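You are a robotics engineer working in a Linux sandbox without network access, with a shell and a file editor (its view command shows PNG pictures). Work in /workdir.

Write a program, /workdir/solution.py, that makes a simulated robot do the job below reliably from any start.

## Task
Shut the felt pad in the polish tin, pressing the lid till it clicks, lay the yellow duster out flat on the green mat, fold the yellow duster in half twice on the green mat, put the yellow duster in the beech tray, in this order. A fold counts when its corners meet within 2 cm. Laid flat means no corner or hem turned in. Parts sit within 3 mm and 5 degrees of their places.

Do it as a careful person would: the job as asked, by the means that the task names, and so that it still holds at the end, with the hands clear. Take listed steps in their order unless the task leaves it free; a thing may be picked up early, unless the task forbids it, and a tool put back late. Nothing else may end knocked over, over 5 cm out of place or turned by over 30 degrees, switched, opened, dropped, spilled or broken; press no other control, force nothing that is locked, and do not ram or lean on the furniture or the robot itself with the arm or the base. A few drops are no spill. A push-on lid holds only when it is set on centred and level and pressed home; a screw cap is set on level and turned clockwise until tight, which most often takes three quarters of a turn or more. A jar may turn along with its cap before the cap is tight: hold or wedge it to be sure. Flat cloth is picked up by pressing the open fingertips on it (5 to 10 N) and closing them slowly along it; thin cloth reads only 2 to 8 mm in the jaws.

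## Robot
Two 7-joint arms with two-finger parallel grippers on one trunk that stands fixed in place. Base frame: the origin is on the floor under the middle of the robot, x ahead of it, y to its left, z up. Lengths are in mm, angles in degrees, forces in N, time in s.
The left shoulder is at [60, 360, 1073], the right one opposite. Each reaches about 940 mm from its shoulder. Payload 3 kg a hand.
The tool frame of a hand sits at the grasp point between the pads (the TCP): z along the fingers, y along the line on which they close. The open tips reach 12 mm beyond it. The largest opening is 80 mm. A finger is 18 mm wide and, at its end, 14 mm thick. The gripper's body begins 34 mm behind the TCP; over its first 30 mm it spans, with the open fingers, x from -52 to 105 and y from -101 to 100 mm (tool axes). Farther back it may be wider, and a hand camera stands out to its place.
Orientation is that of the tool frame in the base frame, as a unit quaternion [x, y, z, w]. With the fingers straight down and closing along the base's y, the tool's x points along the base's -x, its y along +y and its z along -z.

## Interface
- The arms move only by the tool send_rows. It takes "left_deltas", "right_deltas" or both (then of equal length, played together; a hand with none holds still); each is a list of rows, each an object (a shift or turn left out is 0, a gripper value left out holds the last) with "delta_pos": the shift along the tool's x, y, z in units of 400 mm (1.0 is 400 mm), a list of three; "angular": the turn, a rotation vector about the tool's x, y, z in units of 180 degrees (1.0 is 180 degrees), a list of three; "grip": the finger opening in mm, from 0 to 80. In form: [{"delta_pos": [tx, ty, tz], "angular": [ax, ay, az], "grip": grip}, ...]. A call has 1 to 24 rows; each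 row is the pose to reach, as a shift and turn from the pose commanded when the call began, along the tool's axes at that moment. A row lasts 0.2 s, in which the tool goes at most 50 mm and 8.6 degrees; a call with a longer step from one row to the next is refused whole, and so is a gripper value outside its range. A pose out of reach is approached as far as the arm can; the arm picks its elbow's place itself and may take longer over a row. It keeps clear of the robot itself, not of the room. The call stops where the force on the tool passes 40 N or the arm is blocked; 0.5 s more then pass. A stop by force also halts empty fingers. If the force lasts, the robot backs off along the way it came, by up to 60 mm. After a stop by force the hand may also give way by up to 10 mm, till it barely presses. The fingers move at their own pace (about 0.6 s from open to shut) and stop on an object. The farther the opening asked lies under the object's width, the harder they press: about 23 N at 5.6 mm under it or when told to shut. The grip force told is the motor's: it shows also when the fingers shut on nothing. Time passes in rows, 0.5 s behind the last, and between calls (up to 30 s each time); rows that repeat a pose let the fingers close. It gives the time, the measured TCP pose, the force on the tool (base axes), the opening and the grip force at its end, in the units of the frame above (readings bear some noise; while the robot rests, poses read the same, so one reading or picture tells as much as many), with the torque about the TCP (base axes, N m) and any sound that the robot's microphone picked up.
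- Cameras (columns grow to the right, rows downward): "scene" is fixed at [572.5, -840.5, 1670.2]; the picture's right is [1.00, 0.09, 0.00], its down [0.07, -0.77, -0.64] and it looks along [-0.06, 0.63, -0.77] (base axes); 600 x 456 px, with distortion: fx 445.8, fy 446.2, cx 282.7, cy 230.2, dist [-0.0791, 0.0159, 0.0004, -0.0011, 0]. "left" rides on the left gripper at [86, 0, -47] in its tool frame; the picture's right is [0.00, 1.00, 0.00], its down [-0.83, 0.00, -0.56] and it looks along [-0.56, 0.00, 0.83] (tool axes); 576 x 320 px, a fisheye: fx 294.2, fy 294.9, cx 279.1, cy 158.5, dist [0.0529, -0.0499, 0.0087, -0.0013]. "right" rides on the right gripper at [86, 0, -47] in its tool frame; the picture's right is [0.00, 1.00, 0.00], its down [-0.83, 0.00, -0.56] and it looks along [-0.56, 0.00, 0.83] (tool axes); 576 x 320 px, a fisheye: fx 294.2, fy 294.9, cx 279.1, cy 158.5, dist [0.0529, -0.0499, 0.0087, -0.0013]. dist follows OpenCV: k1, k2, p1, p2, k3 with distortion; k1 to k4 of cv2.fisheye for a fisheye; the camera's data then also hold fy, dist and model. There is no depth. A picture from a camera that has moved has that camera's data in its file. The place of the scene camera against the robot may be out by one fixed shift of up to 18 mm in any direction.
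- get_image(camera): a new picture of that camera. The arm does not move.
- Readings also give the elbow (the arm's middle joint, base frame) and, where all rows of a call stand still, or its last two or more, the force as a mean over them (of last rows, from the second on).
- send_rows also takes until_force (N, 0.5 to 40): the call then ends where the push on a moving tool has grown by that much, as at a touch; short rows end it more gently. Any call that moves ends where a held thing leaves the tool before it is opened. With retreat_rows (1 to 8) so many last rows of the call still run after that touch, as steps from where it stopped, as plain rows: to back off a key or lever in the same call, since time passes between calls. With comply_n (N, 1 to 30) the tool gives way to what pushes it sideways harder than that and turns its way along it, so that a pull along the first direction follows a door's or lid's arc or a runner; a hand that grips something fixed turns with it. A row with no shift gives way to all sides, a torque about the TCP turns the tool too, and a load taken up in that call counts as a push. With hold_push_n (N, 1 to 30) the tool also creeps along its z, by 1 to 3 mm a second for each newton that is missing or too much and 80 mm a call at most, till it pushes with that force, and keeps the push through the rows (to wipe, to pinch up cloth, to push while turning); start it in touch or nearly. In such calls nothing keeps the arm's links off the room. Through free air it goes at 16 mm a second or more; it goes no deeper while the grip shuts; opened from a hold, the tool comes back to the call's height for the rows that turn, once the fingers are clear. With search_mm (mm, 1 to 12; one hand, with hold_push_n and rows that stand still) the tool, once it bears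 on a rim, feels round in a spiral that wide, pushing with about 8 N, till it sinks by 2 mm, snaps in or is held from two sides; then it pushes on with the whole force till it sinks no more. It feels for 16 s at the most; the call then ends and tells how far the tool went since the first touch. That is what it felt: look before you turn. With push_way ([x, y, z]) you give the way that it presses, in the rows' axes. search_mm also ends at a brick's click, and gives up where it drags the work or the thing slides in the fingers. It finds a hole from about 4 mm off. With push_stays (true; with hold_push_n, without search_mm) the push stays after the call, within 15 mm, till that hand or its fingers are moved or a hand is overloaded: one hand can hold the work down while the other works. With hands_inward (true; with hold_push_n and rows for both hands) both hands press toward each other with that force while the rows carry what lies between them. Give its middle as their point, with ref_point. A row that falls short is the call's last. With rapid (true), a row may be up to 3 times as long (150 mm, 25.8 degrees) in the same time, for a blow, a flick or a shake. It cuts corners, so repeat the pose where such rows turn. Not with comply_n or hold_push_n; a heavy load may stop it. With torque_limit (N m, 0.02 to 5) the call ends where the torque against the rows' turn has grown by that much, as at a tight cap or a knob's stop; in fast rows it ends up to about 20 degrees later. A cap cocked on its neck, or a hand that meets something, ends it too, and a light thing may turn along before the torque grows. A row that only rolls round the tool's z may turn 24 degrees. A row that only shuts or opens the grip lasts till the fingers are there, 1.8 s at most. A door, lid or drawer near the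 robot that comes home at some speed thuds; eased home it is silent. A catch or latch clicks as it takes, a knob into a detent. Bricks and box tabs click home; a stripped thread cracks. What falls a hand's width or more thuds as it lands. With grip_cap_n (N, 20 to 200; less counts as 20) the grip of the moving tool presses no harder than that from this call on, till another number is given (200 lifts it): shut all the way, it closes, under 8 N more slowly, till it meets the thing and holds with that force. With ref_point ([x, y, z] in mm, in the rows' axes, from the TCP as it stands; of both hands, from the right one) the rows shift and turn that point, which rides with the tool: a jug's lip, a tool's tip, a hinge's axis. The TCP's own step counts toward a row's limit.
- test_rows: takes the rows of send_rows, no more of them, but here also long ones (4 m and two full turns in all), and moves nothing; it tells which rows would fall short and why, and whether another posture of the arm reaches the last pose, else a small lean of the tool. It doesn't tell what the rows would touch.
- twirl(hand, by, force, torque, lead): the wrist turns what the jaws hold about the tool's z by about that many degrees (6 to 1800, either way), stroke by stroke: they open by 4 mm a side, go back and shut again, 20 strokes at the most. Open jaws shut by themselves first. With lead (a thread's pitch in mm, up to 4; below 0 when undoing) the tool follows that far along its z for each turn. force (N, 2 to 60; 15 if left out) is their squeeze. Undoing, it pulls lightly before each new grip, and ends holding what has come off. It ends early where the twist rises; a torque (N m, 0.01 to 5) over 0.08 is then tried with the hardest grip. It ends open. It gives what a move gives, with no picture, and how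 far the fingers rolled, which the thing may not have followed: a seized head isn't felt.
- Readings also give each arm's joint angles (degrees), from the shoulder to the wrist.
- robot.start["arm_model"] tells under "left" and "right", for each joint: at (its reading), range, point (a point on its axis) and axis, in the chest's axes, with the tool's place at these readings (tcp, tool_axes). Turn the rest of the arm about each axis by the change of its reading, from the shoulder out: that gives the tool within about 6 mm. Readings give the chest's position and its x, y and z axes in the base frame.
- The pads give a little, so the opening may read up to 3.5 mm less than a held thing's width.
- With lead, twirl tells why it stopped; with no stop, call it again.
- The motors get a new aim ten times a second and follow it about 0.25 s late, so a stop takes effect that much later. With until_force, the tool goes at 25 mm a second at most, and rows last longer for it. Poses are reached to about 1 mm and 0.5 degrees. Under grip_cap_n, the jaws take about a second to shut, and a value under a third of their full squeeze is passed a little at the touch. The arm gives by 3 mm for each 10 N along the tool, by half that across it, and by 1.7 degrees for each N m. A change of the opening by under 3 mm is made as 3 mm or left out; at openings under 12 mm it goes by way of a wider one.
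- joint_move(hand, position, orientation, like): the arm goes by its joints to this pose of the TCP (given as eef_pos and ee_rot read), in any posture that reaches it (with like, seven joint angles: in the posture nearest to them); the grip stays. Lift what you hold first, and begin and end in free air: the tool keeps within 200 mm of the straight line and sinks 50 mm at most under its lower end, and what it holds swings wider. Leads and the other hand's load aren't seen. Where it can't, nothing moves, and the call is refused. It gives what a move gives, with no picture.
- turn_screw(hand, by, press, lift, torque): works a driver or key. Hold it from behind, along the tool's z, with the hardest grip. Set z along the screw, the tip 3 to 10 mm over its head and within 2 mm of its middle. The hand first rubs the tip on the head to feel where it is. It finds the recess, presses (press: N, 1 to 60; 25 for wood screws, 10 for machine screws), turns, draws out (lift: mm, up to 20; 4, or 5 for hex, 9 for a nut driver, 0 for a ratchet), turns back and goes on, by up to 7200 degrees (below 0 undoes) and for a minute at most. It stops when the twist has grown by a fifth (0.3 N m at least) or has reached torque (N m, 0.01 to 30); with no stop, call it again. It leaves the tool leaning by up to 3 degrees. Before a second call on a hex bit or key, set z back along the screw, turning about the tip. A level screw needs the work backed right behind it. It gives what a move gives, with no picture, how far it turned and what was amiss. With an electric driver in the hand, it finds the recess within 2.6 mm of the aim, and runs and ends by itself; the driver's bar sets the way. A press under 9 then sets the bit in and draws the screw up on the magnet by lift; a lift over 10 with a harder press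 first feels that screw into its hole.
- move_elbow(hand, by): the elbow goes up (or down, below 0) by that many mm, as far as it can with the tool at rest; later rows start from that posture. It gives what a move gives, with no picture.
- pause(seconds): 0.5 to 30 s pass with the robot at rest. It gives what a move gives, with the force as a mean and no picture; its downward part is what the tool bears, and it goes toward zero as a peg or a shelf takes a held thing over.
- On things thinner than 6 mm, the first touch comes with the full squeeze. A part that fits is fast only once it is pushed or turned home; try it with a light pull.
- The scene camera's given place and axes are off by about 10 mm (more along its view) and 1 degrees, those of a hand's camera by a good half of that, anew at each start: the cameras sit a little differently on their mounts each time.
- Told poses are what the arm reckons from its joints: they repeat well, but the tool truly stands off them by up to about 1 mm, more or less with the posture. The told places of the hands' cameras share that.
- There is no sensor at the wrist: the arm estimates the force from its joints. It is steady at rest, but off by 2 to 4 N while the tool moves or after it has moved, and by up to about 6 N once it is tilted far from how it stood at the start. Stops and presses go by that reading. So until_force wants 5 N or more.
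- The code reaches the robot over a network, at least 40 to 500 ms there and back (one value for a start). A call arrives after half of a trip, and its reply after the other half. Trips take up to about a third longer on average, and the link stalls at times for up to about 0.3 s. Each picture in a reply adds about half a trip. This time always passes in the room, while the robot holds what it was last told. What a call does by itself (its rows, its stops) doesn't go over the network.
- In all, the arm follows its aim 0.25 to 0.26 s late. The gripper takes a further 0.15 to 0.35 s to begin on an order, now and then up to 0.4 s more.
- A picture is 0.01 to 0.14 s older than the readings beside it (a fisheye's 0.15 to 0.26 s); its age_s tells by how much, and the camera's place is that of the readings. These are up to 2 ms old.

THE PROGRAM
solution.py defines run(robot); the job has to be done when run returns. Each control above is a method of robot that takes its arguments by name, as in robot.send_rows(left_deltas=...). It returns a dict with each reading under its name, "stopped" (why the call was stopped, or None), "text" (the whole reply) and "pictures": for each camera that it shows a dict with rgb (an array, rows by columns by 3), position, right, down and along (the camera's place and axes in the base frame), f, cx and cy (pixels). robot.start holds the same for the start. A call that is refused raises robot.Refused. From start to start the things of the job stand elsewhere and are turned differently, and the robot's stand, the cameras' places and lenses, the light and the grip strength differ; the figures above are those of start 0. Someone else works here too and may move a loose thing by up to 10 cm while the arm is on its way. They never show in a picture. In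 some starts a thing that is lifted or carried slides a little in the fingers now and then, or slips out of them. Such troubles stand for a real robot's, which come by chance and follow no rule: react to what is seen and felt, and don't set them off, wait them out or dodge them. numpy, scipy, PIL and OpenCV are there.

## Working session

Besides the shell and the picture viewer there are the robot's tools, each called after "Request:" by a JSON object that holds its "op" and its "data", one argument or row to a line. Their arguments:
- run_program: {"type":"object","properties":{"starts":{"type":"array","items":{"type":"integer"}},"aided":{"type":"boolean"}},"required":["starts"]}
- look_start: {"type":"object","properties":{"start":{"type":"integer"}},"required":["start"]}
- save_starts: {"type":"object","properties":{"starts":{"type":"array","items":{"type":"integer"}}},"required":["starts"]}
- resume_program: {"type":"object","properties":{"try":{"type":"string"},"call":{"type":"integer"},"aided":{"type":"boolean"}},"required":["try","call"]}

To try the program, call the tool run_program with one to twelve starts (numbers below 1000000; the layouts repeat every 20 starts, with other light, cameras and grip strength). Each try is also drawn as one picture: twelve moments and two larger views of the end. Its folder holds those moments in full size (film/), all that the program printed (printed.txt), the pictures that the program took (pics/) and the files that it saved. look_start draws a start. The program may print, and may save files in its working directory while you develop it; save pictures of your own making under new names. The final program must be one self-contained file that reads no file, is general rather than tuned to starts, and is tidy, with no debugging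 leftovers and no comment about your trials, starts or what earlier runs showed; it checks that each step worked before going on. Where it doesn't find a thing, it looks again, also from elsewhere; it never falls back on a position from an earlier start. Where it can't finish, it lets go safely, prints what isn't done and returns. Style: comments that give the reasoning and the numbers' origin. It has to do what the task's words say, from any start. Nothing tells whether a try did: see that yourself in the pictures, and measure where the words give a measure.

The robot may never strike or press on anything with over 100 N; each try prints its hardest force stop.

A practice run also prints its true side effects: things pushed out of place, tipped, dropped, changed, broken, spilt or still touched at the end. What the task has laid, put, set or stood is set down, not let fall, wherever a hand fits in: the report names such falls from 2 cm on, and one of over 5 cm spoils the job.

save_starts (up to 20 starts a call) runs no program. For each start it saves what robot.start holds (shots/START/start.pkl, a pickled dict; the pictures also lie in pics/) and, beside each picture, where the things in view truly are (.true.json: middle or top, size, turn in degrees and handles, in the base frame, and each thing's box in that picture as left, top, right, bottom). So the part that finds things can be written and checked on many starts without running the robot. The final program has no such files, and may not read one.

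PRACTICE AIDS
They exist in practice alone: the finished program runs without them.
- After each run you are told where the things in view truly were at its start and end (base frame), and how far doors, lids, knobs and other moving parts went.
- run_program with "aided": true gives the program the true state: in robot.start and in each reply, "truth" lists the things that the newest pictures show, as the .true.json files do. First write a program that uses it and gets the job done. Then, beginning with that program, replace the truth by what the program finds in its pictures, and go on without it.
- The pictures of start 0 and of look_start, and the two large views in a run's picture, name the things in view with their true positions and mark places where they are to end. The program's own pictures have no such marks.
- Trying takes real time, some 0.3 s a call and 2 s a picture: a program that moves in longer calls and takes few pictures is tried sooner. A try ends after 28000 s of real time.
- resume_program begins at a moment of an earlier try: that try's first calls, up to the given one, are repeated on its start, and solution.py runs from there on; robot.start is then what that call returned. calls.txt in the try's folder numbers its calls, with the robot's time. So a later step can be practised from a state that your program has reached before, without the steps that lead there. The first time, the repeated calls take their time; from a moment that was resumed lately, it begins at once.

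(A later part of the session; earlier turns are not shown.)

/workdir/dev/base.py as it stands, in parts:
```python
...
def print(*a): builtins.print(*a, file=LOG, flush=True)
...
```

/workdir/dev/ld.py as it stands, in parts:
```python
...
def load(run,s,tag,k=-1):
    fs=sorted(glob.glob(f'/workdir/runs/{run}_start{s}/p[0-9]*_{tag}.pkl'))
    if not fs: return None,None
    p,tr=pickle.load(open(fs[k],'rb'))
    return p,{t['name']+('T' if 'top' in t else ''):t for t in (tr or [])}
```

```bash
cd /workdir && cat dev/base.py dev/cam.py dev/lib1.py dev/lib2.py
```

```text
import numpy as np, cv2, pickle, time
from scipy.spatial.transform import Rotation as Rot, Slerp

T0 = time.time()
import builtins
LOG = open('log.txt', 'w')
say = builtins.print
def print(*a): builtins.print(*a, file=LOG, flush=True)
def tool(yaw=0.0, pitch=0.0, roll=0.0):
    """yaw about base z; pitch>0 swings the fingers toward the camera side (camera looks more down)."""
    return (Rot.from_euler('z', yaw, degrees=True) * Rot.from_quat([0, 1, 0, 0])
            * Rot.from_euler('y', pitch, degrees=True) * Rot.from_euler('x', roll, degrees=True))

class Bot:
    def __init__(s, robot):
        s.r = robot; s.last = robot.start; s.n = 0
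        s.cmd = {h: s.pose(h) for h in ('left', 'right')}
    def pose(s, h):
        return np.array(s.last[h + '_eef_pos'], float), Rot.from_quat(s.last[h + '_ee_rot'])
    def sync(s, h): s.cmd[h] = s.pose(h)
    def send(s, paths, **kw):
        args = {}
        for h, path in paths.items():
            p0, R0 = s.cmd[h]; rows = []
            for p, R, g in path:
                row = {'delta_pos': (R0.inv().apply(p - p0) / 400).tolist(), 'angular': ((R0.inv() * R).as_rotvec() / np.pi).tolist()}
                if g is not None: row['grip'] = float(g)
                rows.append(row)
            args[h + '_deltas'] = rows
        s.last = s.r.send_rows(**args, **kw)
        for h, path in paths.items():
            if s.last['stopped'] or 'hold_push_n' in kw or 'comply_n' in kw: s.sync(h)
            else: s.cmd[h] = (np.array(path[-1][0], float), path[-1][1])
        return s.last
    def go(s, step=40, turn=8, verbose=False, opts=None, **goals):
        """goals: hand=[(pos, rot, grip), ...] waypoints, same count for both hands."""
        goals = {h: (g if isinstance(g, list) else [g]) for h, g in goals.items()}
        paths = {h: [] for h in goals}; cur = dict(s.cmd)
        for k in range(len(next(iter(goals.values())))):
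            n = 1; W = {}
            for h, g in goals.items():
                p, R, gr = (tuple(g[k]) + (None, None))[:3]
                p = cur[h][0] if p is None else np.array(p, float); R = cur[h][1] if R is None else R
                W[h] = p, R, gr
                n = max(n, int(np.ceil(np.linalg.norm(p - cur[h][0]) / step)), int(np.ceil(np.degrees((cur[h][1].inv() * R).magnitude()) / turn)))
            for h, (p, R, gr) in W.items():
                p0, R0 = cur[h]; rv = (R0.inv() * R).as_rotvec()
                paths[h] += [(p0 + (p - p0) * i / n, R0 * Rot.from_rotvec(rv * i / n), gr) for i in range(1, n + 1)]
                cur[h] = p, R
        N = len(next(iter(paths.values())))
        for i in range(0, N, 24):
            r = s.send({h: p[i:i + 24] for h, p in paths.items()}, **(opts or {}))
            if verbose: print(r['text'])
            if r['stopped']:
                
                if 'as was asked' not in r['stopped']: print('STOPPED', r['stopped'])
                break
        for h in goals:
            e = np.linalg.norm(s.pose(h)[0] - s.cmd[h][0])
            if e > 2: print('  off', h, round(e, 1), s.pose(h)[0], s.cmd[h][0].round(1), [l for l in r['text'].split(chr(10)) if not l.startswith(('left_', 'right_', 'chest', 'time', 'left joints', 'right joints', 'truth'))])
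            if 2 < e and not r['stopped']:
                s.last = s.r.pause(seconds=0.5); e = np.linalg.norm(s.pose(h)[0] - s.cmd[h][0]); print('     then', round(e, 1))
                if e > 1.5: s.cmd[h] = (s.pose(h)[0], s.cmd[h][1])
        return r
    def pic(s, cam, name=None):
        r = s.r.get_image(camera=cam)
        p = r['pictures'][cam]
        if name: pickle.dump((p, r.get('truth')), open(name + '.pkl', 'wb'))
        s.truth = r.get('truth')
        return p
    def show(s, h, tag=''):
        l = s.last
        print(f"{tag} t={l['time']} {h} pos={l[h+'_eef_pos']} F={l[h+'_contact_force']} open={l[h+'_opening']} gf={l[h+'_grasp_force']} real={time.time()-T0:.0f}")
def thing(truth, name, key=None):
    ts = truth['things'] if isinstance(truth, dict) else truth
    for t in ts:
        if t['name'] == name and (key is None or key in t): return t

KEYS = {(407.2, 54.4): 3, (479.9, 248.9): 8, (489.6, 248.4): 5, (622.2, 267.8): 17, (535.7, 118.9): 27, (665.7, 112.1): 71, (610.1, 100.5): 9, (510.2, 176.7): 2, (541.6, 144.7): 11, (552.6, 112.9): 13, (408.6, 41.0): 6, (657.9, 112.9): 14, (483.3, 252.6): 19, (542.0, 141.5): 60, (552.1, 95.8): 30, (601.2, 195.8): 51, (547.3, 166.6): 7, (559.3, 118.4): 0, (519.0, 111.4): 31, (482.4, 49.7): 20, (574.7, 160.7): 10, (577.1, 166.3): 18, (600.4, 117.9): 15, (619.0, 205.5): 47, (521.3, 119.2): 12, (555.3, 149.4): 16, (587.8, 118.2): 50, (567.5, 30.0): 4, (479.2, 76.5): 40, (590.5, 111.4): 38, (510.1, 131.3): 1, (488.1, 208.5): 28}
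def start_no(robot): return KEYS.get(tuple(robot.start['left_eef_pos'][:2]))
Z = np.array([0, 0, 1.0])
def touch(b, h, xy, zs, R, W, above=22):
    up = -R.apply([0, 0, 1])
    p = np.array([xy[0], xy[1], zs]) + up * 12
    b.go(**{h: (p + Z * above, R, W)})
    b.go(step=5, opts=dict(until_force=5), **{h: (p - Z * 30, R, W)}); b.show(h, 'touch')
def shut(b, h, W, push=7, n=4):
    p, R = b.cmd[h]
    rows = [(p, R, W)] * 2 + [(p, R, w) for w in np.linspace(W, 14, n + 1)[1:]] + [(p, R, 0)] * 2
    r = b.send({h: rows}, hold_push_n=push); b.show(h, 'pinch')
def pinch(b, h, xy, zs, R, W=36, push=7, n=4):
    touch(b, h, xy, zs, R, W); shut(b, h, W, push, n)
def slide(b, h, d, push=5, step=16, R1=None):
    p, R = b.cmd[h]; n = int(np.ceil(np.linalg.norm(d) / step))
    rv = np.zeros(3) if R1 is None else (R.inv() * R1).as_rotvec()
    rows = [(p, R, None)] + [(p + np.array(d) * i / n, R * Rot.from_rotvec(rv * i / n), None) for i in range(1, n + 1)]
    b.send({h: rows}, hold_push_n=push); b.show(h, 'slide')
def dus(b):
    d = thing(b.truth, 'yellow duster')
    if d: print('   duster', np.int_(d['centre']).tolist(), np.int_(d['own_corners']).tolist(), 'open', d['lies_open'], 'top', d['top_z'])
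    return d
def over(b, h, c, yaw=0, z=1060):
    R = tool(yaw, 30)
    off = Rot.from_euler('z', yaw, degrees=True).apply([25, 0, 0])
    b.go(**{h: ([c[0] + off[0], c[1] + off[1], z], R, 80)})
    b.pic(h); return dus(b)

def unit(a):
    a = np.array([a[0], a[1], 0.0]); return a / np.linalg.norm(a)
def ang(a): return np.degrees(np.arctan2(a[1], a[0]))
def show2(b, hs, tag):
    for h in hs: b.show(h, tag)

def pinchN(b, spots, W, push=7, zs=743, inward=0):
    """spots: hand -> (xy, R)"""
    P = {h: np.array([q[0], q[1], zs]) - R.apply([0, 0, 12]) for h, (q, R) in spots.items()}
    b.go(**{h: [(P[h] + Z * 60, spots[h][1], W), (P[h] + Z * 10,)] for h in P})
    b.go(step=4, opts=dict(until_force=5), **{h: (P[h] - Z * 20,) for h in P}); show2(b, P, 'touch')
    b.send({h: [(b.cmd[h][0], spots[h][1], w) for w in [W, W, 0]] for h in P}, hold_push_n=push); show2(b, P, 'pinch')
    for h in P: b.cmd[h] = (b.cmd[h][0] - Z * 2, spots[h][1])
    b.send({h: [(b.cmd[h][0] + Z * 2, spots[h][1], 0)] * 2 for h in P}); show2(b, P, 'shut')
def bring(b, T, dx=-80):
    d = thing(T, 'yellow duster'); c = np.array(d['centre']); oc = np.array(d['own_corners'])
    mat = np.array(thing(T, 'green mat')['top']); bd = thing(T, 'polished walnut board')
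    q = np.array(d['corners']); q = q[np.argsort(q[:, 0])]; u = unit(q[2:].mean(0) - q[:2].mean(0)); v = np.array([u[1], -u[0], 0])
    R = tool(ang(u) - 90)
    tr = thing(T, 'beech tray', 'top')['top']
    goal = mat.copy(); goal[1] = (max(tr[1] + 125, mat[1] - 200) + min(bd['centre'][1] - 95, mat[1] + 200)) / 2
    b.go(right=([450, -520, 1050], tool(0)), left=([c[0], c[1], 900], R))
    touch(b, 'left', c, 775, R, 80)
    slide(b, 'left', [0, bd['centre'][1] - 85 - 25 - b.cmd['left'][0][1], 0], step=30)
    p = b.cmd['left'][0]
    b.go(step=5, opts=dict(until_force=5), left=(p - Z * 30, R)); b.show('left', 'touch')
    dd = goal + [dx, 0, 0] - b.cmd['left'][0]; dd[2] = 0
    p, R0 = b.cmd['left']
    turn = -90 - ang(oc[3] - oc[0])
    rows = [(p + dd * i / 7, R0, None) for i in range(8)] + [(p + dd, Rot.from_euler('z', turn * i / 9, degrees=True) * R0, None) for i in range(1, 10)]
    b.send({'left': rows}, hold_push_n=5)
    b.go(left=(b.cmd['left'][0] + Z * 40,))
    return goal
def frame(oc):
    e = unit(oc[3] - oc[0]); n = np.array([-e[1], e[0], 0]); return e, n
def seq(*ws): return {h: [w[h] for w in ws] for h in ws[0]}
def brief(tag, d):
    say(tag, np.int_(d['own_corners']).tolist(), d['lies_open'], d['top_z'])
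import numpy as np, cv2
def axes(p): return np.array([p['right'], p['down'], p['along']], float)
def K(p): return np.array([[p['f'], 0, p['cx']], [0, p['fy'], p['cy']], [0, 0, 1.0]])
def project(p, P):
    q = (np.asarray(P, float).reshape(-1, 3) - p['position']) @ axes(p).T
    r = np.hypot(q[:, 0], q[:, 1]) + 1e-9; t = np.arctan2(r, q[:, 2]); k = p['dist']
    d = t * (1 + k[0] * t**2 + k[1] * t**4 + k[2] * t**6 + k[3] * t**8) / r
    return np.c_[p['f'] * d * q[:, 0] + p['cx'], p['fy'] * d * q[:, 1] + p['cy']]
def topview(p, c, half, z, res=1.0):
    n = int(2 * half / res); g = (np.arange(n) + .5) * res - half
    X, Y = np.meshgrid(c[0] + g, c[1] + g)
    uv = project(p, np.c_[X.ravel(), Y.ravel(), np.full(X.size, z)]).astype(np.float32).reshape(n, n, 2)
    return cv2.remap(p['rgb'], uv[..., 0], uv[..., 1], cv2.INTER_LINEAR)

def st(b, tag, out=False):
    d = thing(b.last['truth'], 'yellow duster')
    if d:
        oc = np.array(d['own_corners']); D = lambda i, j: int(np.linalg.norm(oc[i] - oc[j]))
        (say if out else print)('  >', tag, b.last['time'], np.int_(oc).tolist(), d['lies_open'], d['top_z'], 'd01,32,03,12', D(0, 1), D(3, 2), D(0, 3), D(1, 2))
def look(b, goal):
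    b.go(right=([450, goal[1] - 380, 1000], tool(45)), left=([goal[0], goal[1] + 100, 1000], tool(-90)))
    return over(b, 'left', goal, -90)
def ready(b, sp, z=900):
    b.go(left=([sp['left'][0][0], sp['left'][0][1], z + 50], sp['left'][1]))
    b.go(**{h: ([q[0], q[1], z], R) for h, (q, R) in sp.items()})
SG = (('left', 1), ('right', -1)); H = ('left', 'right')
def V(x, y, z=0.0): return np.array([x, y, z], float)
def flat(p): return V(p[0], p[1])
def dirn(a): return V(np.cos(np.radians(a)), np.sin(np.radians(a)))
def perp(e): return V(-e[1], e[0])
def rect(c, a, lx, ly): return np.array([flat(c) + sx * lx / 2 * dirn(a) + sy * ly / 2 * dirn(a + 90) for sx, sy in [(-1, -1), (1, -1), (1, 1), (-1, 1)]])
def outside(P, q): return -cv2.pointPolygonTest(np.float32(P[:, :2]), (float(q[0]), float(q[1])), True)
W0 = {}
def upd(b):
    for t in b.last.get('truth') or []: W0[t['name'] + ('top' if 'top' in t else '')] = t
NP = [0]
def snap(b, cam, tag):
    NP[0] += 1; b.pic(cam, f'p{NP[0]:02d}_{tag}')
    for t in b.truth or []: W0[t['name'] + ('top' if 'top' in t else '')] = t
def tray(): t = W0['beech traytop']; return flat(t['top']), (t['yaw'] + 45) % 90 - 45
def board(): t = W0['polished walnut board']; return flat(t['centre']), (t['yaw'] + 180) % 180 - 90
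def pos(n): return flat(W0[n]['centre'])
def view(b, h, c, yaw, z, tag):
    off = Rot.from_euler('z', yaw, degrees=True).apply([25, 0, 0])
    b.go(**{h: ([c[0] + off[0], c[1] + off[1], z], tool(yaw, 30), 80)}); snap(b, h, tag)
def best_yaw(c, r, others):
    T = rect(*tray(), 236, 236)
    def room(a):
        pts = [c + s * (r + 18) * dirn(a + 90) for s in (1, -1)]
        return min(40, *[outside(T, p) for p in pts], *[np.linalg.norm(p - o) - 30 for p in pts for o in others]) - abs(a) * .02
    return max(range(-90, 91, 10), key=room)
def tin_step(b):
    h = 'right'; names = ['felt pad', 'red tin lid', 'polish tin']
    def hover(n, top, yaw, tag, g=80):
        for k in range(2):
            c = pos(n); b.go(right=(c + Z * (top + 60), tool(yaw), g)); snap(b, h, tag)
            if np.linalg.norm(pos(n) - c) < 3: break
            say('moved', n, c, pos(n))
        return pos(n)
    b.go(right=(pos('polish tin') + Z * 900, tool(0)))
    hover('polish tin', 781, -60, 'tinA'); b.go(right=(None, tool(30))); hover('polish tin', 781, 120, 'tinB'); b.go(right=(None, tool(30)))
    y = best_yaw(pos('felt pad'), 20, [pos(n) for n in names[1:]])
    b.go(right=(pos('felt pad') + Z * 850, tool(y)))
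    c = hover('felt pad', 757, y, 'pad')
    b.go(right=(c + Z * 790, None, 60)); b.go(step=10, right=(c + Z * 762.5,))
    b.go(opts=dict(grip_cap_n=20), right=(None, None, 0)); b.show(h, 'padgrip')
    b.go(right=(c + Z * 841, None, 0)); snap(b, h, 'padheld')
    t = pos('polish tin'); b.go(right=(t + Z * 841, None, 0)); snap(b, h, 'padover'); t = pos('polish tin')
    b.go(step=10, right=(t + Z * 812, None, 0)); b.go(step=4, right=(t + Z * 795, None, 0)); b.show(h, 'padin'); upd(b); print(W0['felt pad'])
    b.go(right=(None, None, 50)); print(b.last['text'][-200:]); b.go(right=(t + Z * 841, None, 80)); snap(b, h, 'padin'); print(W0['felt pad'])
    y = best_yaw(pos('red tin lid'), 30, [pos('polish tin')])
    b.go(right=(pos('red tin lid') + Z * 850, tool(y)))
    c = hover('red tin lid', 756, y, 'lid')
    b.go(right=(c + Z * 790,)); b.go(step=10, right=(c + Z * 756,))
    b.go(opts=dict(grip_cap_n=40), right=(None, None, 0)); b.show(h, 'lidgrip')
    b.go(right=(c + Z * 841, None, 0)); snap(b, h, 'lidheld')
    t = pos('polish tin'); b.go(right=(t + Z * 841, None, 0)); snap(b, h, 'lidover'); t = pos('polish tin') + V(*LIDERR)
    b.go(step=10, right=(t + Z * 803, None, 0))
    b.go(step=3, opts=dict(until_force=6), right=(t + Z * 775, None, 0)); b.show(h, 'lidtouch'); print(b.last['text'][:600]); upd(b); print(W0['red tin lid'], W0['polish tin'])
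    p, R = b.cmd[h]
    b.send({h: [(p, R, 0)] * 10}, hold_push_n=28, **(dict(search_mm=4) if SEARCH else {})); b.show(h, 'lidpress'); print(b.last['text'][:900]); print({k: v for k, v in b.last.items() if 'sound' in k or 'hear' in k}); upd(b)
    say('lid', LIDERR, SEARCH, W0['red tin lid']['centre'], W0['red tin lid']['tilt'], W0['polish tin']['centre'], 'click' in b.last['text'])
    b.go(right=(None, None, 80)); b.go(right=(t + Z * 845,)); snap(b, h, 'shut')
    b.go(opts=dict(grip_cap_n=200), right=(t + Z * 900,))
def move_tray(b, goals):
    c, a = tray(); g = lambda c, a, z: c + dirn(a + 90) * 114.5 + Z * z
    b.go(right=[(flat(b.cmd['right'][0]) + Z * 900,), (g(c, a, 840), tool(a), 40)]); snap(b, 'right', 'wall'); c, a = tray()
    b.go(step=15, right=(g(c, a, 763), tool(a), 40)); b.go(right=(None, None, 0)); b.show('right', 'wall')
    b.go(step=20, turn=4, right=[(g(c, a, 763), tool(a), 0) for c, a in goals]); b.show('right', 'tray')
    b.go(right=(None, None, 30)); b.go(right=(b.cmd['right'][0] + Z * 130,)); upd(b); print(tray(), goals)
def plan_tray(edge):
    c, a = tray(); tin = pos('polish tin'); best = None
    for a1 in (a, a / 2, 0):
        for dx in range(-30, 201, 10):
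            c1 = c + V(dx, 0); c1[1] += edge - rect(c1, a1, 236, 236)[:, 1].max()
            for way in ([(c1, a1)], [(c + V(dx, 0), a1), (c1, a1)]):
                ps = [(c, a)] + way; gap = min(outside(rect(p + (q - p) * k, u + (v - u) * k, 236, 236), tin) - 30 for (p, u), (q, v) in zip(ps, ps[1:]) for k in np.linspace(0, 1, 12)[1:])
                cost = np.linalg.norm(c1 - c) + abs(dx) + abs(a1 - a) + 30 * len(way) + 20 * max(0, 20 - gap)
                if gap > 8 and (best is None or cost < best[0]): best = cost, way
    return best[1] if best else None
def press(b, h, q, zs, R, W=80):
    b.go(**{h: [(flat(q) + Z * (zs + 70), R, W), (flat(q) + Z * (zs + 27),)]})
    b.go(step=5, opts=dict(until_force=5), **{h: (flat(q) + Z * 745,)}); b.show(h, 'press')
def glide(b, h, q, R1, step=25, push=5):
    p, R = b.cmd[h]; d = flat(q) - flat(p); rv = (R.inv() * R1).as_rotvec()
    n = int(np.ceil(max(np.linalg.norm(d) / step, np.degrees(np.linalg.norm(rv)) / 8, 1)))
    b.send({h: [(p + d * i / n, R * Rot.from_rotvec(rv * i / n), None) for i in range(n + 1)]}, hold_push_n=push); b.show(h, 'glide')
def rise(b, hs, dz=50): b.go(**{h: (b.cmd[h][0] + Z * dz,) for h in hs})
def duster(): return np.array(W0['yellow duster']['own_corners']) * [1, 1, 0]
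def look2(b, goal, tag):
    b.go(right=([goal[0] - 60, goal[1] - 330, 1000], tool(60)), left=([goal[0], goal[1] + 100, 1000], tool(-90)))
    view(b, 'left', goal, -90, 1060, tag); b.last['truth'] = b.truth
```

```bash
cd /workdir && cat dev/lib3.py dev/lib4.py
```

```text
def land(b, sp, Ws, zs=743):
    P = {h: flat(q) + Z * zs - R.apply([0, 0, 12]) for h, (q, R) in sp.items()}
    b.go(**{h: [(P[h] + Z * 60, sp[h][1], Ws[h]), (P[h] + Z * 10,)] for h in P})
    b.go(step=4, opts=dict(until_force=5), **{h: (P[h] - Z * 20,) for h in P}); show2(b, P, 'touch')
def gather(b, sp, Ws, push=7, to=None, cap=None):
    to = to or {h: 0 for h in sp}
    b.send({h: [(b.cmd[h][0], sp[h][1], w) for w in [Ws[h], Ws[h], to[h]]] for h in sp}, hold_push_n=push, **({'grip_cap_n': cap} if cap else {})); show2(b, sp, 'pinch')
    for h in sp: b.cmd[h] = (b.cmd[h][0] - Z * 2, sp[h][1])
    b.send({h: [(b.cmd[h][0] + Z * 2, sp[h][1], to[h])] * 2 for h in sp}); show2(b, sp, 'shut')
def spread(b, sp, W, drag=None):
    b.go(step=3, opts=dict(until_force=5), **{h: (flat(b.cmd[h][0]) + Z * 745,) for h in sp}); show2(b, sp, 'touch')
    b.send({h: [(b.cmd[h][0], sp[h][1], g) for g in (0, 0, 0, W, W)] for h in sp}, hold_push_n=6); show2(b, sp, 'spread')
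def stretch(b, goal, pair):
    oc = duster(); pl, pr = oc[pair[0]], oc[pair[1]]; u = unit(pl - pr); lack = 424 - np.linalg.norm(pl - pr)
    sp = {'left': (pl - 32 * u, tool(-90)), 'right': (pr + 32 * u, tool(90))}
    ready(b, sp, 850); b.go(**{h: (None, None, 0) for h in H}); land(b, sp, {h: 0 for h in H}, 746)
    d = max(lack, 0) / 2 + 5; N = int(np.ceil(d / 4))
    b.send({h: [(b.cmd[h][0] + sg * u * d * max(i, 0) / N, sp[h][1], 0) for i in range(-2, N + 1)] for h, sg in SG}, hold_push_n=5); show2(b, H, 'stretched')
    rise(b, H, 60); upd(b); st(b, 'stretch'); print('   diag', lack, np.linalg.norm(duster()[0] - duster()[2]), np.linalg.norm(duster()[1] - duster()[3]))
HOME = {}
def fetch(b):
    mat = flat(W0['green mattop']['top'])
    low = rect(*board(), 360, 170)[:, 1].min() - mat[1]; high = rect(*tray(), 236, 236)[:, 1].max() - mat[1]
    L = np.clip(low - 175, -30, 40); home = None
    b.go(right=([450, -450, 1000], tool(0)))
    if high + 180 < L: L = max(high + 180, min(L, 19))
    else: way = plan_tray(mat[1] + L - 180); HOME['way'] = way[-2::-1] + [tray()]; move_tray(b, way)
    goal = mat + V(0, L); print('lane', L, low, high)
    b.go(right=([goal[0] - 60, goal[1] - 330, 1000], tool(60)))
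    view(b, 'left', pos('yellow duster'), -90, 1060, 'onboard')
    q = np.array(W0['yellow duster']['corners']); c = pos('yellow duster'); q = q[np.argsort(q[:, 0])]; u = unit(q[2:].mean(0) - q[:2].mean(0))
    bc, ba = board(); B = rect(bc, ba, 360, 170)
    cands = [(abs(k) + 3 * abs(l - 12), c + k * u + l * perp(u)) for k in range(-110, 111, 5) for l in range(-15, 21, 5)]
    p = min([x for x in cands if max(outside(B, x[1] + s * 47 * u) for s in (1, -1)) < -10], key=lambda x: x[0])[1]; print('press offset', p - c)
    b.go(left=(p + Z * 900, tool(ang(u) - 90)))
    press(b, 'left', p, 770, tool(ang(u) - 90))
    nb = dirn(ba - 90); p1 = p + nb * (85 + 22 - (p - bc) @ nb)
    glide(b, 'left', p1, tool(ba - 90))
    b.go(step=5, opts=dict(until_force=5), left=(flat(b.cmd['left'][0]) + Z * 745,)); b.show('left', 'retouch')
    glide(b, 'left', flat(b.cmd['left'][0]) + nb * 60, tool(ba - 90))
    glide(b, 'left', goal + V((p - c) @ u, -30), tool(-90)); rise(b, ['left'], 60)
    if low < L + 170:
        view(b, 'left', board()[0] + V(0, -60), -90, 1060, 'board')
        bc, ba = board(); nb = dirn(ba + 90); sg = -np.sign(ba)
        q = bc - nb * 85 + sg * dirn(ba) * (140 if abs(ba) > 8 else 60); need = L + 175 - low
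        b.go(left=[(q - nb * 25 + Z * 850, tool(ba - 90), 0), (q - nb * 25 + Z * 759,)])
        b.go(step=10, left=(q + nb * (need * .85 - 9) + Z * 759,)); b.show('left', 'pushed')
        b.go(left=[(b.cmd['left'][0] - nb * 10,), (b.cmd['left'][0] - nb * 10 + Z * 100,)]); upd(b); say('   board', int(need), (board()[0] - bc).round(), int(board()[1] - ba), int(rect(*board(), 360, 170)[:, 1].min() - mat[1] - L))
    view(b, 'left', goal, -90, 1060, 'strip0'); b.last['truth'] = b.truth; st(b, 'strip0')
    oc = duster(); e, n = frame(oc); p = oc[0] + 131 * e + 42 * n; a0 = ang(e) - 12
    press(b, 'left', p, 750, tool(a0 - 90))
    glide(b, 'left', goal, tool(a0 - 90 - 45 - ang(e) / 2)); glide(b, 'left', goal + V(-128, 0), tool(-192)); rise(b, ['left'], 60)
    view(b, 'left', goal, -90, 1060, 'strip1'); b.last['truth'] = b.truth; st(b, 'strip1')
    return goal
def unpleat(b, goal, cap):
    oc = duster(); e, n = frame(oc); o = oc[0]; S = [[int((c - o) @ e), int((c - o) @ n)] for c in oc[1:]]
    P = lambda s, t, z=0: o + s * e + t * n + Z * z
    a = {'left': (S[0][0] + 27, S[0][1] - 32), 'right': (232, 24)}; z1 = {'left': (27, 275), 'right': (268, 270)}; hh = 115
    sp = {h: (P(*a[h]), tool(ang(n) - sg * 90)) for h, sg in SG}; Ws = {h: 38 for h in H}
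    ready(b, sp); land(b, sp, Ws, 746); gather(b, sp, Ws, cap=cap); print('  tt', S, [(b.last[h + '_opening'], b.last[h + '_grasp_force']) for h in H])
    def w(k, z, g=0): return {h: (P(*(np.array(a[h]) * (1 - k) + np.array(z1[h]) * k), 755 + z), sp[h][1], g) for h in H}
    b.go(step=30, **seq(w(.12, hh * .65), w(.5, hh), w(.85, hh * .7), w(1.04, 30))); b.go(step=10, **w(1, 6)); show2(b, H, 'opened'); st(b, 'pulled')
    spread(b, sp, 46); rise(b, H)
    look2(b, goal, 'flat0'); st(b, 'flat0')
def fold1(b, goal, offs=(0, 0)):
    oc = duster()
    mL, mR = (oc[0] + oc[1]) / 2, (oc[3] + oc[2]) / 2; e = unit(mR - mL); n = perp(e)
    sp = {'left': (mL + 22 * e + offs[0] * n, tool(ang(n) - 90)), 'right': (mR - 22 * e + offs[1] * n, tool(ang(n) + 90))}; Ws = {h: 44 for h in H}
    ready(b, sp); land(b, sp, Ws); gather(b, sp, Ws)
    if min(b.last[h + '_opening'] for h in H) < 1: say('missed'); return False
    half = np.linalg.norm(mR - mL) / 2 - 22
    def at(x, z, g=0): return {h: ([x, goal[1] + sg * half, z], tool(-sg * 90), g) for h, sg in SG}
    x0 = (mL[0] + mR[0]) / 2
    b.go(step=25, **seq(at(x0, 930), at(goal[0] + 175, 915))); st(b, 'hang1'); show2(b, H, 'hang1')
    xe = goal[0] - 75
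    b.go(step=20, **seq(at(goal[0] + 80, 872), at(xe + 30, 775), at(xe, 760))); st(b, 'down1')
    b.go(step=10, **seq(at(xe - 5, 762, 30), at(xe - 10, 770, 30), at(xe - 15, 810, 30)))
    look2(b, goal, 'fold1'); st(b, 'fold1'); oc = duster()
    mL, mR = (oc[0] + oc[1]) / 2, (oc[3] + oc[2]) / 2; e = unit(mR - mL); n = perp(e)
    press(b, 'left', (mL + mR) / 2 - 72 * n, 746, tool(ang(n))); glide(b, 'left', goal, tool(-90)); rise(b, ['left'], 60)
    view(b, 'left', goal, -90, 1060, 'turned'); b.last['truth'] = b.truth; st(b, 'turned')
    return True
def rel(tag, u, v, pairs=False):
    """corner offsets: along u (length, away from fold 2) and v (toward the open edge)"""
    oc = np.array(W0['yellow duster']['own_corners']); D = max(np.linalg.norm(oc[i] - oc[j]) for i in range(4) for j in range(4))
    f = lambda d: (int(round(d @ u)), int(round(d @ v)))
    if pairs: say('  ', tag, 'c1-c0', f(oc[1] - oc[0]), 'c2-c3', f((oc[2] - oc[3]) - 2 * ((oc[2] - oc[3]) @ u) * u))
    else: say('  ', tag, 'max', int(D), 'c1,c0,c3,c2', [f(oc[i] - oc.mean(0)) for i in (1, 0, 3, 2)], W0['yellow duster']['lies_open'], W0['yellow duster']['top_z'])
def sweep(b, E, W, gap, k=1, push=7, zs=745, cap=40, step=4.5):
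    """E: hand -> (edge point, inward unit, R). The outer finger sweeps the edge to the inner one."""
    sp = {h: (q + d * (W / 2 - gap), R) for h, (q, d, R) in E.items()}
    land(b, sp, {h: W for h in E}, zs)
    ws = [W, W] + list(np.linspace(W, 13, int(np.ceil((W - 13) / step)) + 1)[1:])
    b.send({h: [(b.cmd[h][0] + E[h][1] * k * (W - w) / 2, E[h][2], w) for w in ws] + [(b.cmd[h][0] + E[h][1] * k * (W - 6) / 2, E[h][2], 0)] * 3 for h in E}, hold_push_n=push, grip_cap_n=cap); show2(b, E, 'swept')
    for h in E: b.cmd[h] = (b.cmd[h][0] - Z * 2, E[h][2])
    b.send({h: [(b.cmd[h][0] + Z * 2, E[h][2], 0)] * 2 for h in E}); show2(b, E, 'shut')
def grips(b, hs): return [(b.last[h + '_opening'], int(b.last[h + '_grasp_force'])) for h in hs]
def outline(p, c):
    im = topview(p, c, 220, 742).astype(float); y = (im[..., 0] - im[..., 2]) / (im.sum(2) + 30)
    m = (y > 0.16).astype(np.uint8); cs, _ = cv2.findContours(m, cv2.RETR_EXTERNAL, cv2.CHAIN_APPROX_NONE)
    C = max(cs, key=cv2.contourArea)[:, 0] + .5 - 220 + c[:2]; return np.c_[C, np.zeros(len(C))]
def lastpic(): import glob; return pickle.load(open(sorted(glob.glob('p*.pkl'))[-1], 'rb'))[0]
```

```bash
cd /workdir && cat dev/lib5.py dev/e16.py dev/ld.py dev/t1.py dev/mp.py
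```

```text
def Ry(a): return Rot.from_euler('y', a, degrees=True)
def cz(b): upd(b); return [int(W0['yellow duster']['own_corners'][i][2]) for i in (1, 0, 3, 2)]
def hook(b, ys, ex, phi, lean=12, W=56, deep=12, x1=-9, pics=True):
    """ys: hand -> y. ex: table edge x."""
    yd = V(np.cos(np.radians(phi)), 0, np.sin(np.radians(phi)))
    sgn = dict(SG); R = {k: Ry(-phi) * tool(-sgn[k] * 90, -lean * (1 if k == 'left' else .7)) for k in ys}
    def at(x, z, w, g=None): return {k: (V(ex + x, y, 740 + z) + yd * w / 2 - R[k].apply([0, 0, 12]), R[k], w if g is None else g) for k, y in ys.items()}
    k0 = list(ys)[-1]
    b.go(**at(40, 70, W)); b.go(step=20, **seq(at(-34, 25, W), at(-34, -deep, W))); show2(b, ys, 'pre')
    if pics: snap(b, k0, 'edge0')
    b.go(step=4, **at(x1, -deep, W)); show2(b, ys, 'in')
    if pics: snap(b, k0, 'edge1')
    b.go(step=3, **seq(at(-2, 4, W), at(4, 11, W))); show2(b, ys, 'up')
    if pics: snap(b, k0, 'edge2')
    rows = [at(4, 11, w) for w in np.linspace(W, 13, 8)] + [at(4, 11, 4, 0)] * 3
    b.send(seq(*rows), grip_cap_n=40); show2(b, ys, 'closed')
    if pics: snap(b, k0, 'edge3')
    return R
def fold2(b, y0, OV=14, PHI=22, back=30, pics=True):
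    mat = flat(W0['green mattop']['top']); ex = mat[0] - 235
    oc = duster(); mL, mR = (oc[0] + oc[1]) / 2, (oc[3] + oc[2]) / 2; e = unit(mR - mL); n = perp(e); m = (mL + mR) / 2; Lh = np.linalg.norm(mR - mL) / 2
    rel('fold1', -e, n, True)
    c = m - 72 * n; goal = V(ex - OV + Lh, y0)
    press(b, 'left', c, 746, tool(ang(n))); glide(b, 'left', goal, tool(-90)); rise(b, ['left'], 60)
    view(b, 'left', goal + V(-60, 0), -90, 1060, 'over'); b.last['truth'] = b.truth; st(b, 'over')
    oc = duster(); yo = (oc[2][1] + oc[3][1]) / 2; xf = (oc[0][0] + oc[1][0]) / 2; yf = (oc[0][1] + oc[1][1]) / 2
    ys = {'left': yo + 122, 'right': yo + 17}
    b.go(left=([ex + 120, ys['left'] + 30, 900], tool(-90))); b.go(right=([ex + 120, ys['right'] - 30, 900], tool(90)))
    R = hook(b, ys, ex, PHI, pics=pics)
    sgn = dict(SG)
    def at(x, z, phi, g=0): return {k: (V(x, ys[k] + sgn[k] * 2.5 + (yf - yo) * (x - ex) / 300, z), Ry(-phi) * tool(-sgn[k] * 90, -12 if k == 'left' else -8.4), g) for k in H}
    b.go(step=10, **at(ex + 20, 800, PHI)); say('   ov', int(ex - oc[2][0]), int(ex - oc[3][0]), 'lifted', cz(b)[2:], grips(b, H)); snap(b, 'right', 'liftR')
    xe = xf - back
    b.go(step=20, **seq(at(ex + 70, 850, PHI / 2), at(xf - 160, 860, 0), at(xf - 90, 840, -10), at(xe - 8, 795, -20), at(xe, 770, -20))); st(b, 'down2'); snap(b, 'left', 'downL'); show2(b, H, 'down')
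    b.go(step=10, **seq(at(xe + 7, 772, -20, 20), at(xe + 22, 785, -20, 30), at(xe + 35, 830, -15, 30)))
    look2(b, V(xf - 75, goal[1]), 'fold2'); st(b, 'fold2'); rel('fold2', V(1, 0), V(0, -1))
def transfer(b, y0, OV=16, PHI=22, mode=0, pics=True):
    mat = flat(W0['green mattop']['top']); ex = mat[0] - 235
    C = outline(lastpic(), pos('yellow duster')); a0 = (cv2.minAreaRect(np.float32(C[:, :2]))[2] + 45) % 90 - 45
    c = pos('yellow duster'); b.go(left=([c[0], c[1] + 400, 1050],))
    q = np.array(W0['yellow duster']['corners']); front = max((flat(p) - c) @ dirn(a0 + 180) for p in q)
    b.go(right=(c + Z * 900, tool(a0 + 90))); press(b, 'right', c, 760, tool(a0 + 90), 60); glide(b, 'right', V(ex - OV + front, y0), tool(90)); rise(b, ['right'], 60)
    view(b, 'right', V(ex + 60, y0), 90, 1060, 'packet'); rel('slid', V(1, 0), V(0, -1))
    y = pos('yellow duster')[1]
    hook(b, {'right': y}, ex, PHI, 0, pics=pics)
    b.go(step=10, right=(V(ex + 20, y, 800), None, 0)); print('   carry', grips(b, ['right']))
    b.go(step=20, right=[(V(ex + 90, y, 900), tool(90), 0), (V(ex + 100, y, 950),)]); say('   hang', cz(b), grips(b, ['right'])); b.pic('scene')
    tc, ta = tray(); u = dirn(ta - 90)
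    def at(s, z, g=0, phi=0): return (tc + u * s + Z * z, Rot.from_euler('z', ta + 90, degrees=True) * Ry(-phi) * tool(90), g)
    s1 = 75 - 12
    b.go(step=20, right=[(flat(b.cmd['right'][0]) + Z * 950, at(0, 0)[1]), at(-140, 950) if mode == 0 else at(-95, 950)])
    if mode == 0: b.go(step=12, right=[at(-140, 915), at(-100, 870), at(-30, 815, 0, 10), at(s1 - 40, 785, 0, 20), at(s1, 770, 0, 20)])
    else: b.go(step=12, right=[at(-95, 902), at(-60, 880), at(-10, 835, 0, 10), at(s1 - 25, 790, 0, 20), at(s1, 770, 0, 20)])
    st(b, 'down3')
    b.go(step=10, right=[at(s1 + 5, 774, 24, 20), at(s1 + 15, 790, 34, 20), at(s1 + 20, 830, 34, 10)])
    view(b, 'right', tc, 90, 1060, 'final'); b.last['truth'] = b.truth; st(b, 'final'); rel('final', -u, perp(u))
def run(robot):
    b = Bot(robot); no = start_no(robot); upd(b)
    idx = [1, 10, 15, 4, 13, 17, 9, 6, 2, 16, 19, 12].index(no); OV = [14, 11, 17][idx % 3]; mode = idx % 2
    say('variant', OV, mode); mat = flat(W0['green mattop']['top'])
    view(b, 'left', mat, -90, 1100, 'calL0'); view(b, 'left', mat + V(0, 40), 0, 1060, 'calL1'); view(b, 'left', mat + V(0, 60), 90, 1020, 'calL2'); b.go(left=([mat[0], mat[1] + 400, 1060], tool(0)))
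    view(b, 'right', mat, 90, 1100, 'calR0'); view(b, 'right', mat + V(0, -40), 0, 1060, 'calR1'); view(b, 'right', mat + V(0, -60), -90, 1020, 'calR2'); b.go(right=([mat[0], mat[1] - 400, 1060], tool(0)))
    goal = fetch(b); unpleat(b, goal, 40)
    if W0['yellow duster']['lies_open'] < 0.75: say('unpleat failed'); return
    stretch(b, goal, (1, 3)); stretch(b, goal, (0, 2))
    look2(b, goal, 'flat'); st(b, 'flat'); say('   flat', W0['yellow duster']['lies_open'])
    if not fold1(b, goal): return
    fold2(b, min(np.clip(0, goal[1] - 20, goal[1] + 75), mat[1] + 115), OV, pics=False)
    transfer(b, goal[1] - 40, mode=mode, pics=False)
    if HOME: move_tray(b, HOME['way']); view(b, 'right', tray()[0], 90, 1060, 'end')
import sys, pickle, glob, numpy as np, cv2, time
exec(open('/workdir/fin/a_head.py').read()); exec(open('/workdir/fin/c_vision.py').read())
np.set_printoptions(precision=1,suppress=True,linewidth=170)
def load(run,s,tag,k=-1):
    fs=sorted(glob.glob(f'/workdir/runs/{run}_start{s}/p[0-9]*_{tag}.pkl'))
    if not fs: return None,None
    p,tr=pickle.load(open(fs[k],'rb'))
    return p,{t['name']+('T' if 'top' in t else ''):t for t in (tr or [])}
exec(open('dev/ld.py').read())
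for s in [1,10,15,6,2,16,19,12]:
    t0=time.time(); pics=[]; W={}
    for h,L in (('left','L'),('right','R')):
        W[h]=bench_white(load('022',s,f'cal{L}0')[0]['rgb'])
        for k in range(3):
            p,tr=load('022',s,f'cal{L}{k}'); pics.append((h,Picture(p,W[h],np.zeros(6))))
    m=np.array(tr['green matT']['top'])
    mat=find_mat([p for h,p in pics[:1]+pics[3:4]],np.array([550,0,0]),450)
    r0=(mat.centre-m)[:2],mat.long,mat.wide
    mounts,mat,miss=calibrate(pics,mat)
    e=find_bench_edge([p for h,p in pics],mat)
    p,tr=load('022',s,'flat'); P=Picture(p,W['left'],mounts['left']); o=P.blobs('yellow',m,300,742,1)[0]; oc=np.array(tr['yellow duster']['own_corners'])*[1,1,0]
    err=[o[np.argmax((o-oc.mean(0))@unit(c-oc.mean(0)))]-c for c in oc]
    p,tr=load('022',s,'final'); T=find_tray(Picture(p,W['right'],mounts['right']),m+[0,-300,0]); tt=tr['beech trayT']
    print(s,'rough',*[np.round(x) for x in r0],'fit',(mat.centre-m)[:2],round(mat.long,1),round(mat.wide,1),round(miss,2),'edge',round(e-m[0],1),'L',mounts['left'],'R',mounts['right'],'flat',np.median(err,0)[:2],'tray',T and ((T.centre-tt['top'])[:2],round(wrap(T.angle-tt['yaw'],90),1)),round(time.time()-t0,1))
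import cv2,numpy as np,glob,sys,pickle
# usage: mp.py run starts tags cols scale [crop]
run,starts,tags=sys.argv[1],sys.argv[2].split(','),sys.argv[3].split(',')
cols=int(sys.argv[4]); sc=float(sys.argv[5]); crop=len(sys.argv)>6
ims=[]
for s in starts:
    for t in tags:
        fs=sorted(glob.glob(f'/workdir/runs/{run}_start{s}/p*_{t}.pkl'))
        if not fs: ims.append(None); continue
        for f in (fs if '*' in t else fs[-1:]):
            i=pickle.load(open(f,'rb'))[0]['rgb'][:,:,::-1]
            if i.shape[0]!=320: i=cv2.resize(i,(576,320))
            if crop: i=i[:,110:450]
            i=np.clip(i*1.2,0,255).astype(np.uint8); i=cv2.resize(i,None,fx=sc,fy=sc,interpolation=cv2.INTER_CUBIC if sc>1 else cv2.INTER_AREA)
            cv2.putText(i,f'{s} '+f.split('/')[-1][:-4],(3,12),0,.42,(255,255,255),1); ims.append(i)
z=next(i for i in ims if i is not None)*0; ims=[z if i is None else i for i in ims]
while len(ims)%cols: ims.append(z)
cv2.imwrite('/workdir/viz/a.png',np.vstack([np.hstack(ims[i:i+cols]) for i in range(0,len(ims),cols)]))
```

View /workdir/start0/pics/000_scene.png

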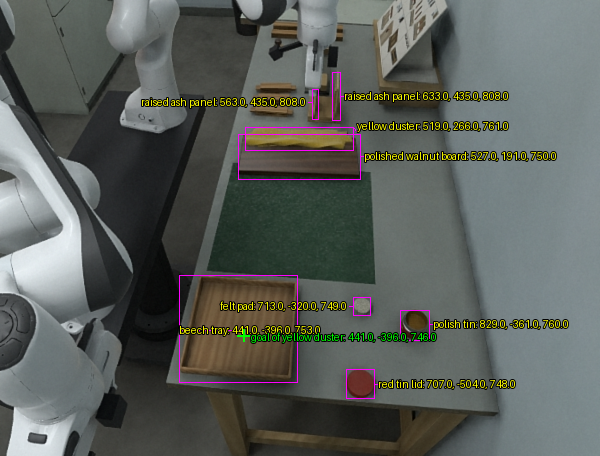

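```bash
cd /workdir && cat dev/tv.py; ls shots | tr '\n' ' '; ls runs/010_start4 runs/022_start1 | tr '\n' ' '; python dev/mp.py 010 4,2,15 surveyL,surveyR 2 1
```

```text
import sys; sys.path.insert(0,'dev')
import numpy as np, cv2, pickle, glob
from cam import *
run,starts,tags=sys.argv[1],sys.argv[2].split(','),sys.argv[3].split(','); half=int(sys.argv[4]); res=float(sys.argv[5])
rows=[]
for s in starts:
    ims=[]
    for t in tags:
        p,tr=pickle.load(open(sorted(glob.glob(f'runs/{run}_start{s}/p*_{t}.pkl'))[-1],'rb'))
        d=[x for x in tr if x['name']=='yellow duster'][0]; c=np.array(d['centre'])
        im=np.clip(topview(p,c,half,760 if t=='onboard' else 743,res)*1.25,0,255).astype(np.uint8)[:,:,::-1].copy()
        im=im[::-1].copy(); n=len(im)
        for i,q in enumerate(d['own_corners']):
            u=((np.array(q[:2])-c[:2]+half)/res); u=(int(u[0]),int(n-u[1])); cv2.circle(im,u,2,(0,0,255),-1); cv2.putText(im,str(i),(u[0]+4,u[1]),0,.4,(255,255,255),1)
        cv2.putText(im,s+' '+t,(3,12),0,.42,(255,255,255),1); ims.append(im)
    rows.append(np.hstack(ims))
cv2.imwrite('viz/a.png',np.vstack(rows))
0 1 10 11 12 13 14 15 16 17 18 19 2 20 27 28 3 30 31 38 4 40 47 5 50 51 6 60 7 71 8 9 runs/010_start4: calls.txt film film.png log.txt p01_surveyL.pkl p02_surveyR.pkl p03_tinA.pkl p04_tinB.pkl p05_pad.pkl p06_padheld.pkl p07_padover.pkl p08_padin.pkl p09_lid.pkl p10_lidheld.pkl p11_lidover.pkl p12_shut.pkl p13_tray.pkl p14_wall.pkl p15_onboard.pkl p16_board.pkl p17_strip0.pkl p18_strip1.pkl pics printed.txt solution.py  runs/022_start1: calls.txt film film.png log.txt p01_calL0.pkl p02_calL1.pkl p03_calL2.pkl p04_calR0.pkl p05_calR1.pkl p06_calR2.pkl p07_wall.pkl p08_onboard.pkl p09_board.pkl p10_strip0.pkl p11_strip1.pkl p12_flat0.pkl p13_flat.pkl p14_fold1.pkl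 p15_turned.pkl p16_over.pkl p17_liftR.pkl p18_downL.pkl p19_fold2.pkl p20_packet.pkl p21_final.pkl p22_wall.pkl p23_end.pkl pics printed.txt solution.py 
```

View /workdir/viz/a.png

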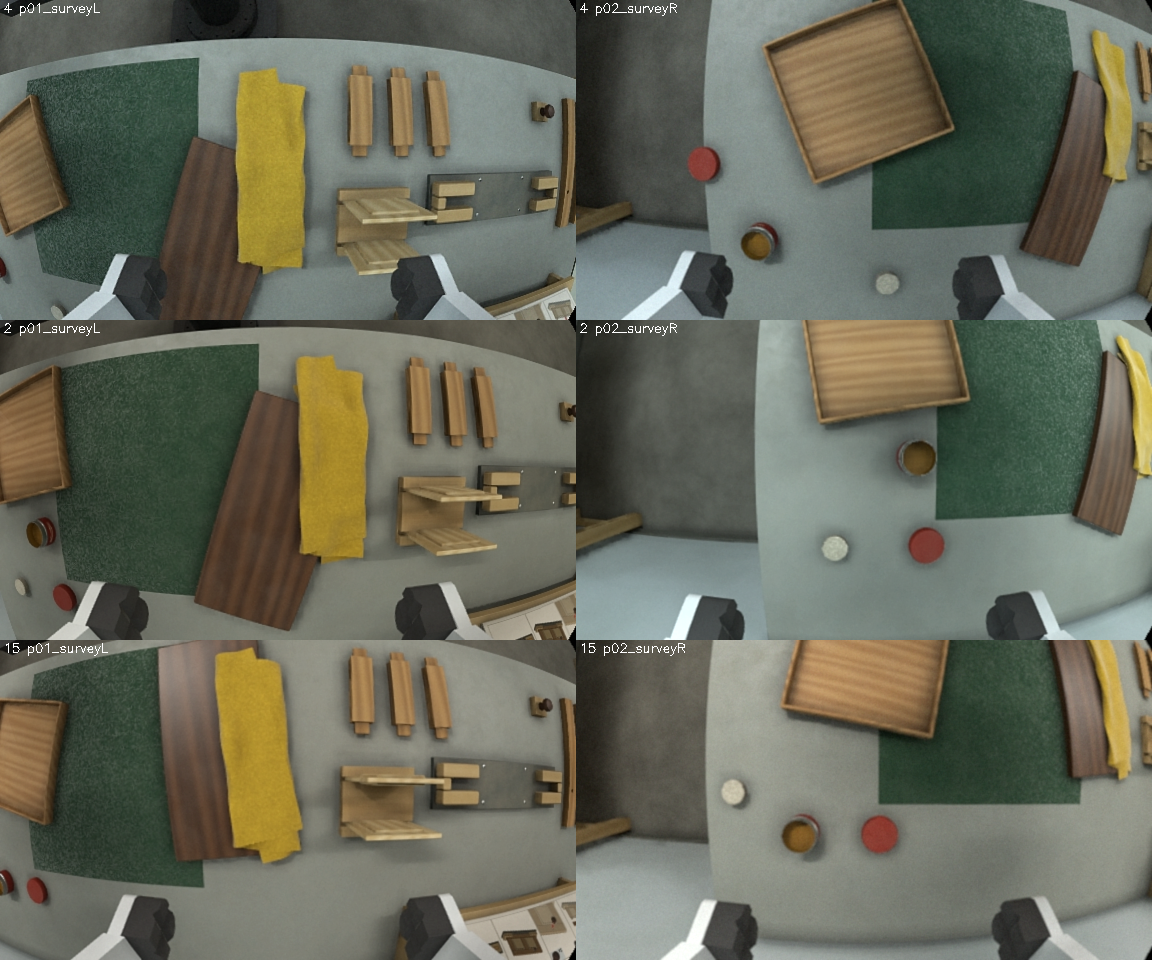

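```bash
cd /workdir && cat > /tmp/l.py <<'E'
import json,glob,numpy as np
for s in range(20):
    T={}
    for f in glob.glob(f'shots/{s}/pics/*.true.json'):
        d=json.load(open(f)); d=d['things'] if isinstance(d,dict) else d
        for t in d: T[t['name']+('T' if 'top' in t else '')]=t
    m=T['green matT']; o=[]
    for n in ('polish tin','felt pad','red tin lid'):
        c=np.array(T[n]['centre']); o.append(f"{n[-3:]} {c[0]:.0f},{c[1]:.0f} r={np.hypot(c[0]-60,c[1]+360):.0f}")
    print(s,m['top'],m.get('size'),*o,'tray',np.int_(T['beech trayT']['top'][:2]))
E
python /tmp/l.py; python dev/mp.py 022 1,2 calL0,calL1,calL2,calR0,calR1,calR2 3 .7
```

```text
0 [538.0, -50.0, 740.0] [400.0, 420.0] tin 829,-361 r=769 pad 713,-320 r=654 lid 707,-504 r=663 tray [ 441 -396]
1 [488.0, 0.0, 740.0] [400.0, 420.0] tin 684,-244 r=635 pad 670,-432 r=614 lid 686,-353 r=626 tray [ 422 -323]
2 [538.0, 0.0, 740.0] [400.0, 420.0] tin 648,-237 r=601 pad 789,-361 r=729 lid 789,-214 r=743 tray [ 462 -288]
3 [538.0, -100.0, 740.0] [400.0, 420.0] tin 797,-227 r=749 pad 684,-434 r=628 lid 732,-544 r=697 tray [ 509 -421]
4 [588.0, -100.0, 740.0] [400.0, 420.0] tin 816,-485 r=766 pad 892,-272 r=837 lid 689,-585 r=668 tray [ 566 -324]
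5 [538.0, 50.0, 740.0] [400.0, 420.0] tin 670,-219 r=626 pad 609,-334 r=550 lid 762,-253 r=710 tray [ 443 -268]
6 [538.0, -100.0, 740.0] [400.0, 420.0] tin 787,-346 r=727 pad 702,-526 r=663 lid 543,-532 r=513 tray [ 520 -327]
7 [538.0, -50.0, 740.0] [400.0, 420.0] tin 642,-272 r=589 pad 783,-170 r=748 lid 829,-428 r=772 tray [ 449 -333]
8 [538.0, 50.0, 740.0] [400.0, 420.0] tin 658,-255 r=607 pad 835,-171 r=798 lid 684,-372 r=624 tray [ 474 -224]
9 [588.0, -100.0, 740.0] [400.0, 420.0] tin 825,-203 r=781 pad 877,-328 r=818 lid 808,-505 r=762 tray [ 521 -360]
10 [488.0, 0.0, 740.0] [400.0, 420.0] tin 582,-373 r=522 pad 704,-296 r=647 lid 755,-384 r=695 tray [ 407 -306]
11 [538.0, -50.0, 740.0] [400.0, 420.0] tin 725,-276 r=670 pad 642,-276 r=588 lid 712,-372 r=652 tray [ 448 -391]
12 [588.0, 0.0, 740.0] [400.0, 420.0] tin 669,-341 r=609 pad 711,-245 r=661 lid 873,-263 r=819 tray [ 491 -263]
13 [588.0, -50.0, 740.0] [400.0, 420.0] tin 580,-451 r=528 pad 788,-269 r=734 lid 877,-367 r=817 tray [ 590 -268]
14 [588.0, -50.0, 740.0] [400.0, 420.0] tin 737,-305 r=679 pad 654,-307 r=596 lid 792,-419 r=734 tray [ 493 -393]
15 [488.0, -100.0, 740.0] [400.0, 420.0] tin 742,-420 r=685 pad 679,-532 r=642 lid 745,-298 r=688 tray [ 456 -313]
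16 [538.0, 0.0, 740.0] [400.0, 420.0] tin 648,-216 r=605 pad 780,-264 r=726 lid 673,-340 r=613 tray [ 455 -246]
17 [588.0, 100.0, 740.0] [400.0, 420.0] tin 813,-56 r=812 pad 731,-191 r=692 lid 673,-357 r=613 tray [ 522 -141]
18 [588.0, -50.0, 740.0] [400.0, 420.0] tin 766,-279 r=711 pad 866,-290 r=809 lid 770,-467 r=718 tray [ 537 -312]
19 [538.0, 50.0, 740.0] [400.0, 420.0] tin 762,-146 r=734 pad 617,-244 r=569 lid 609,-365 r=549 tray [ 443 -187]
```

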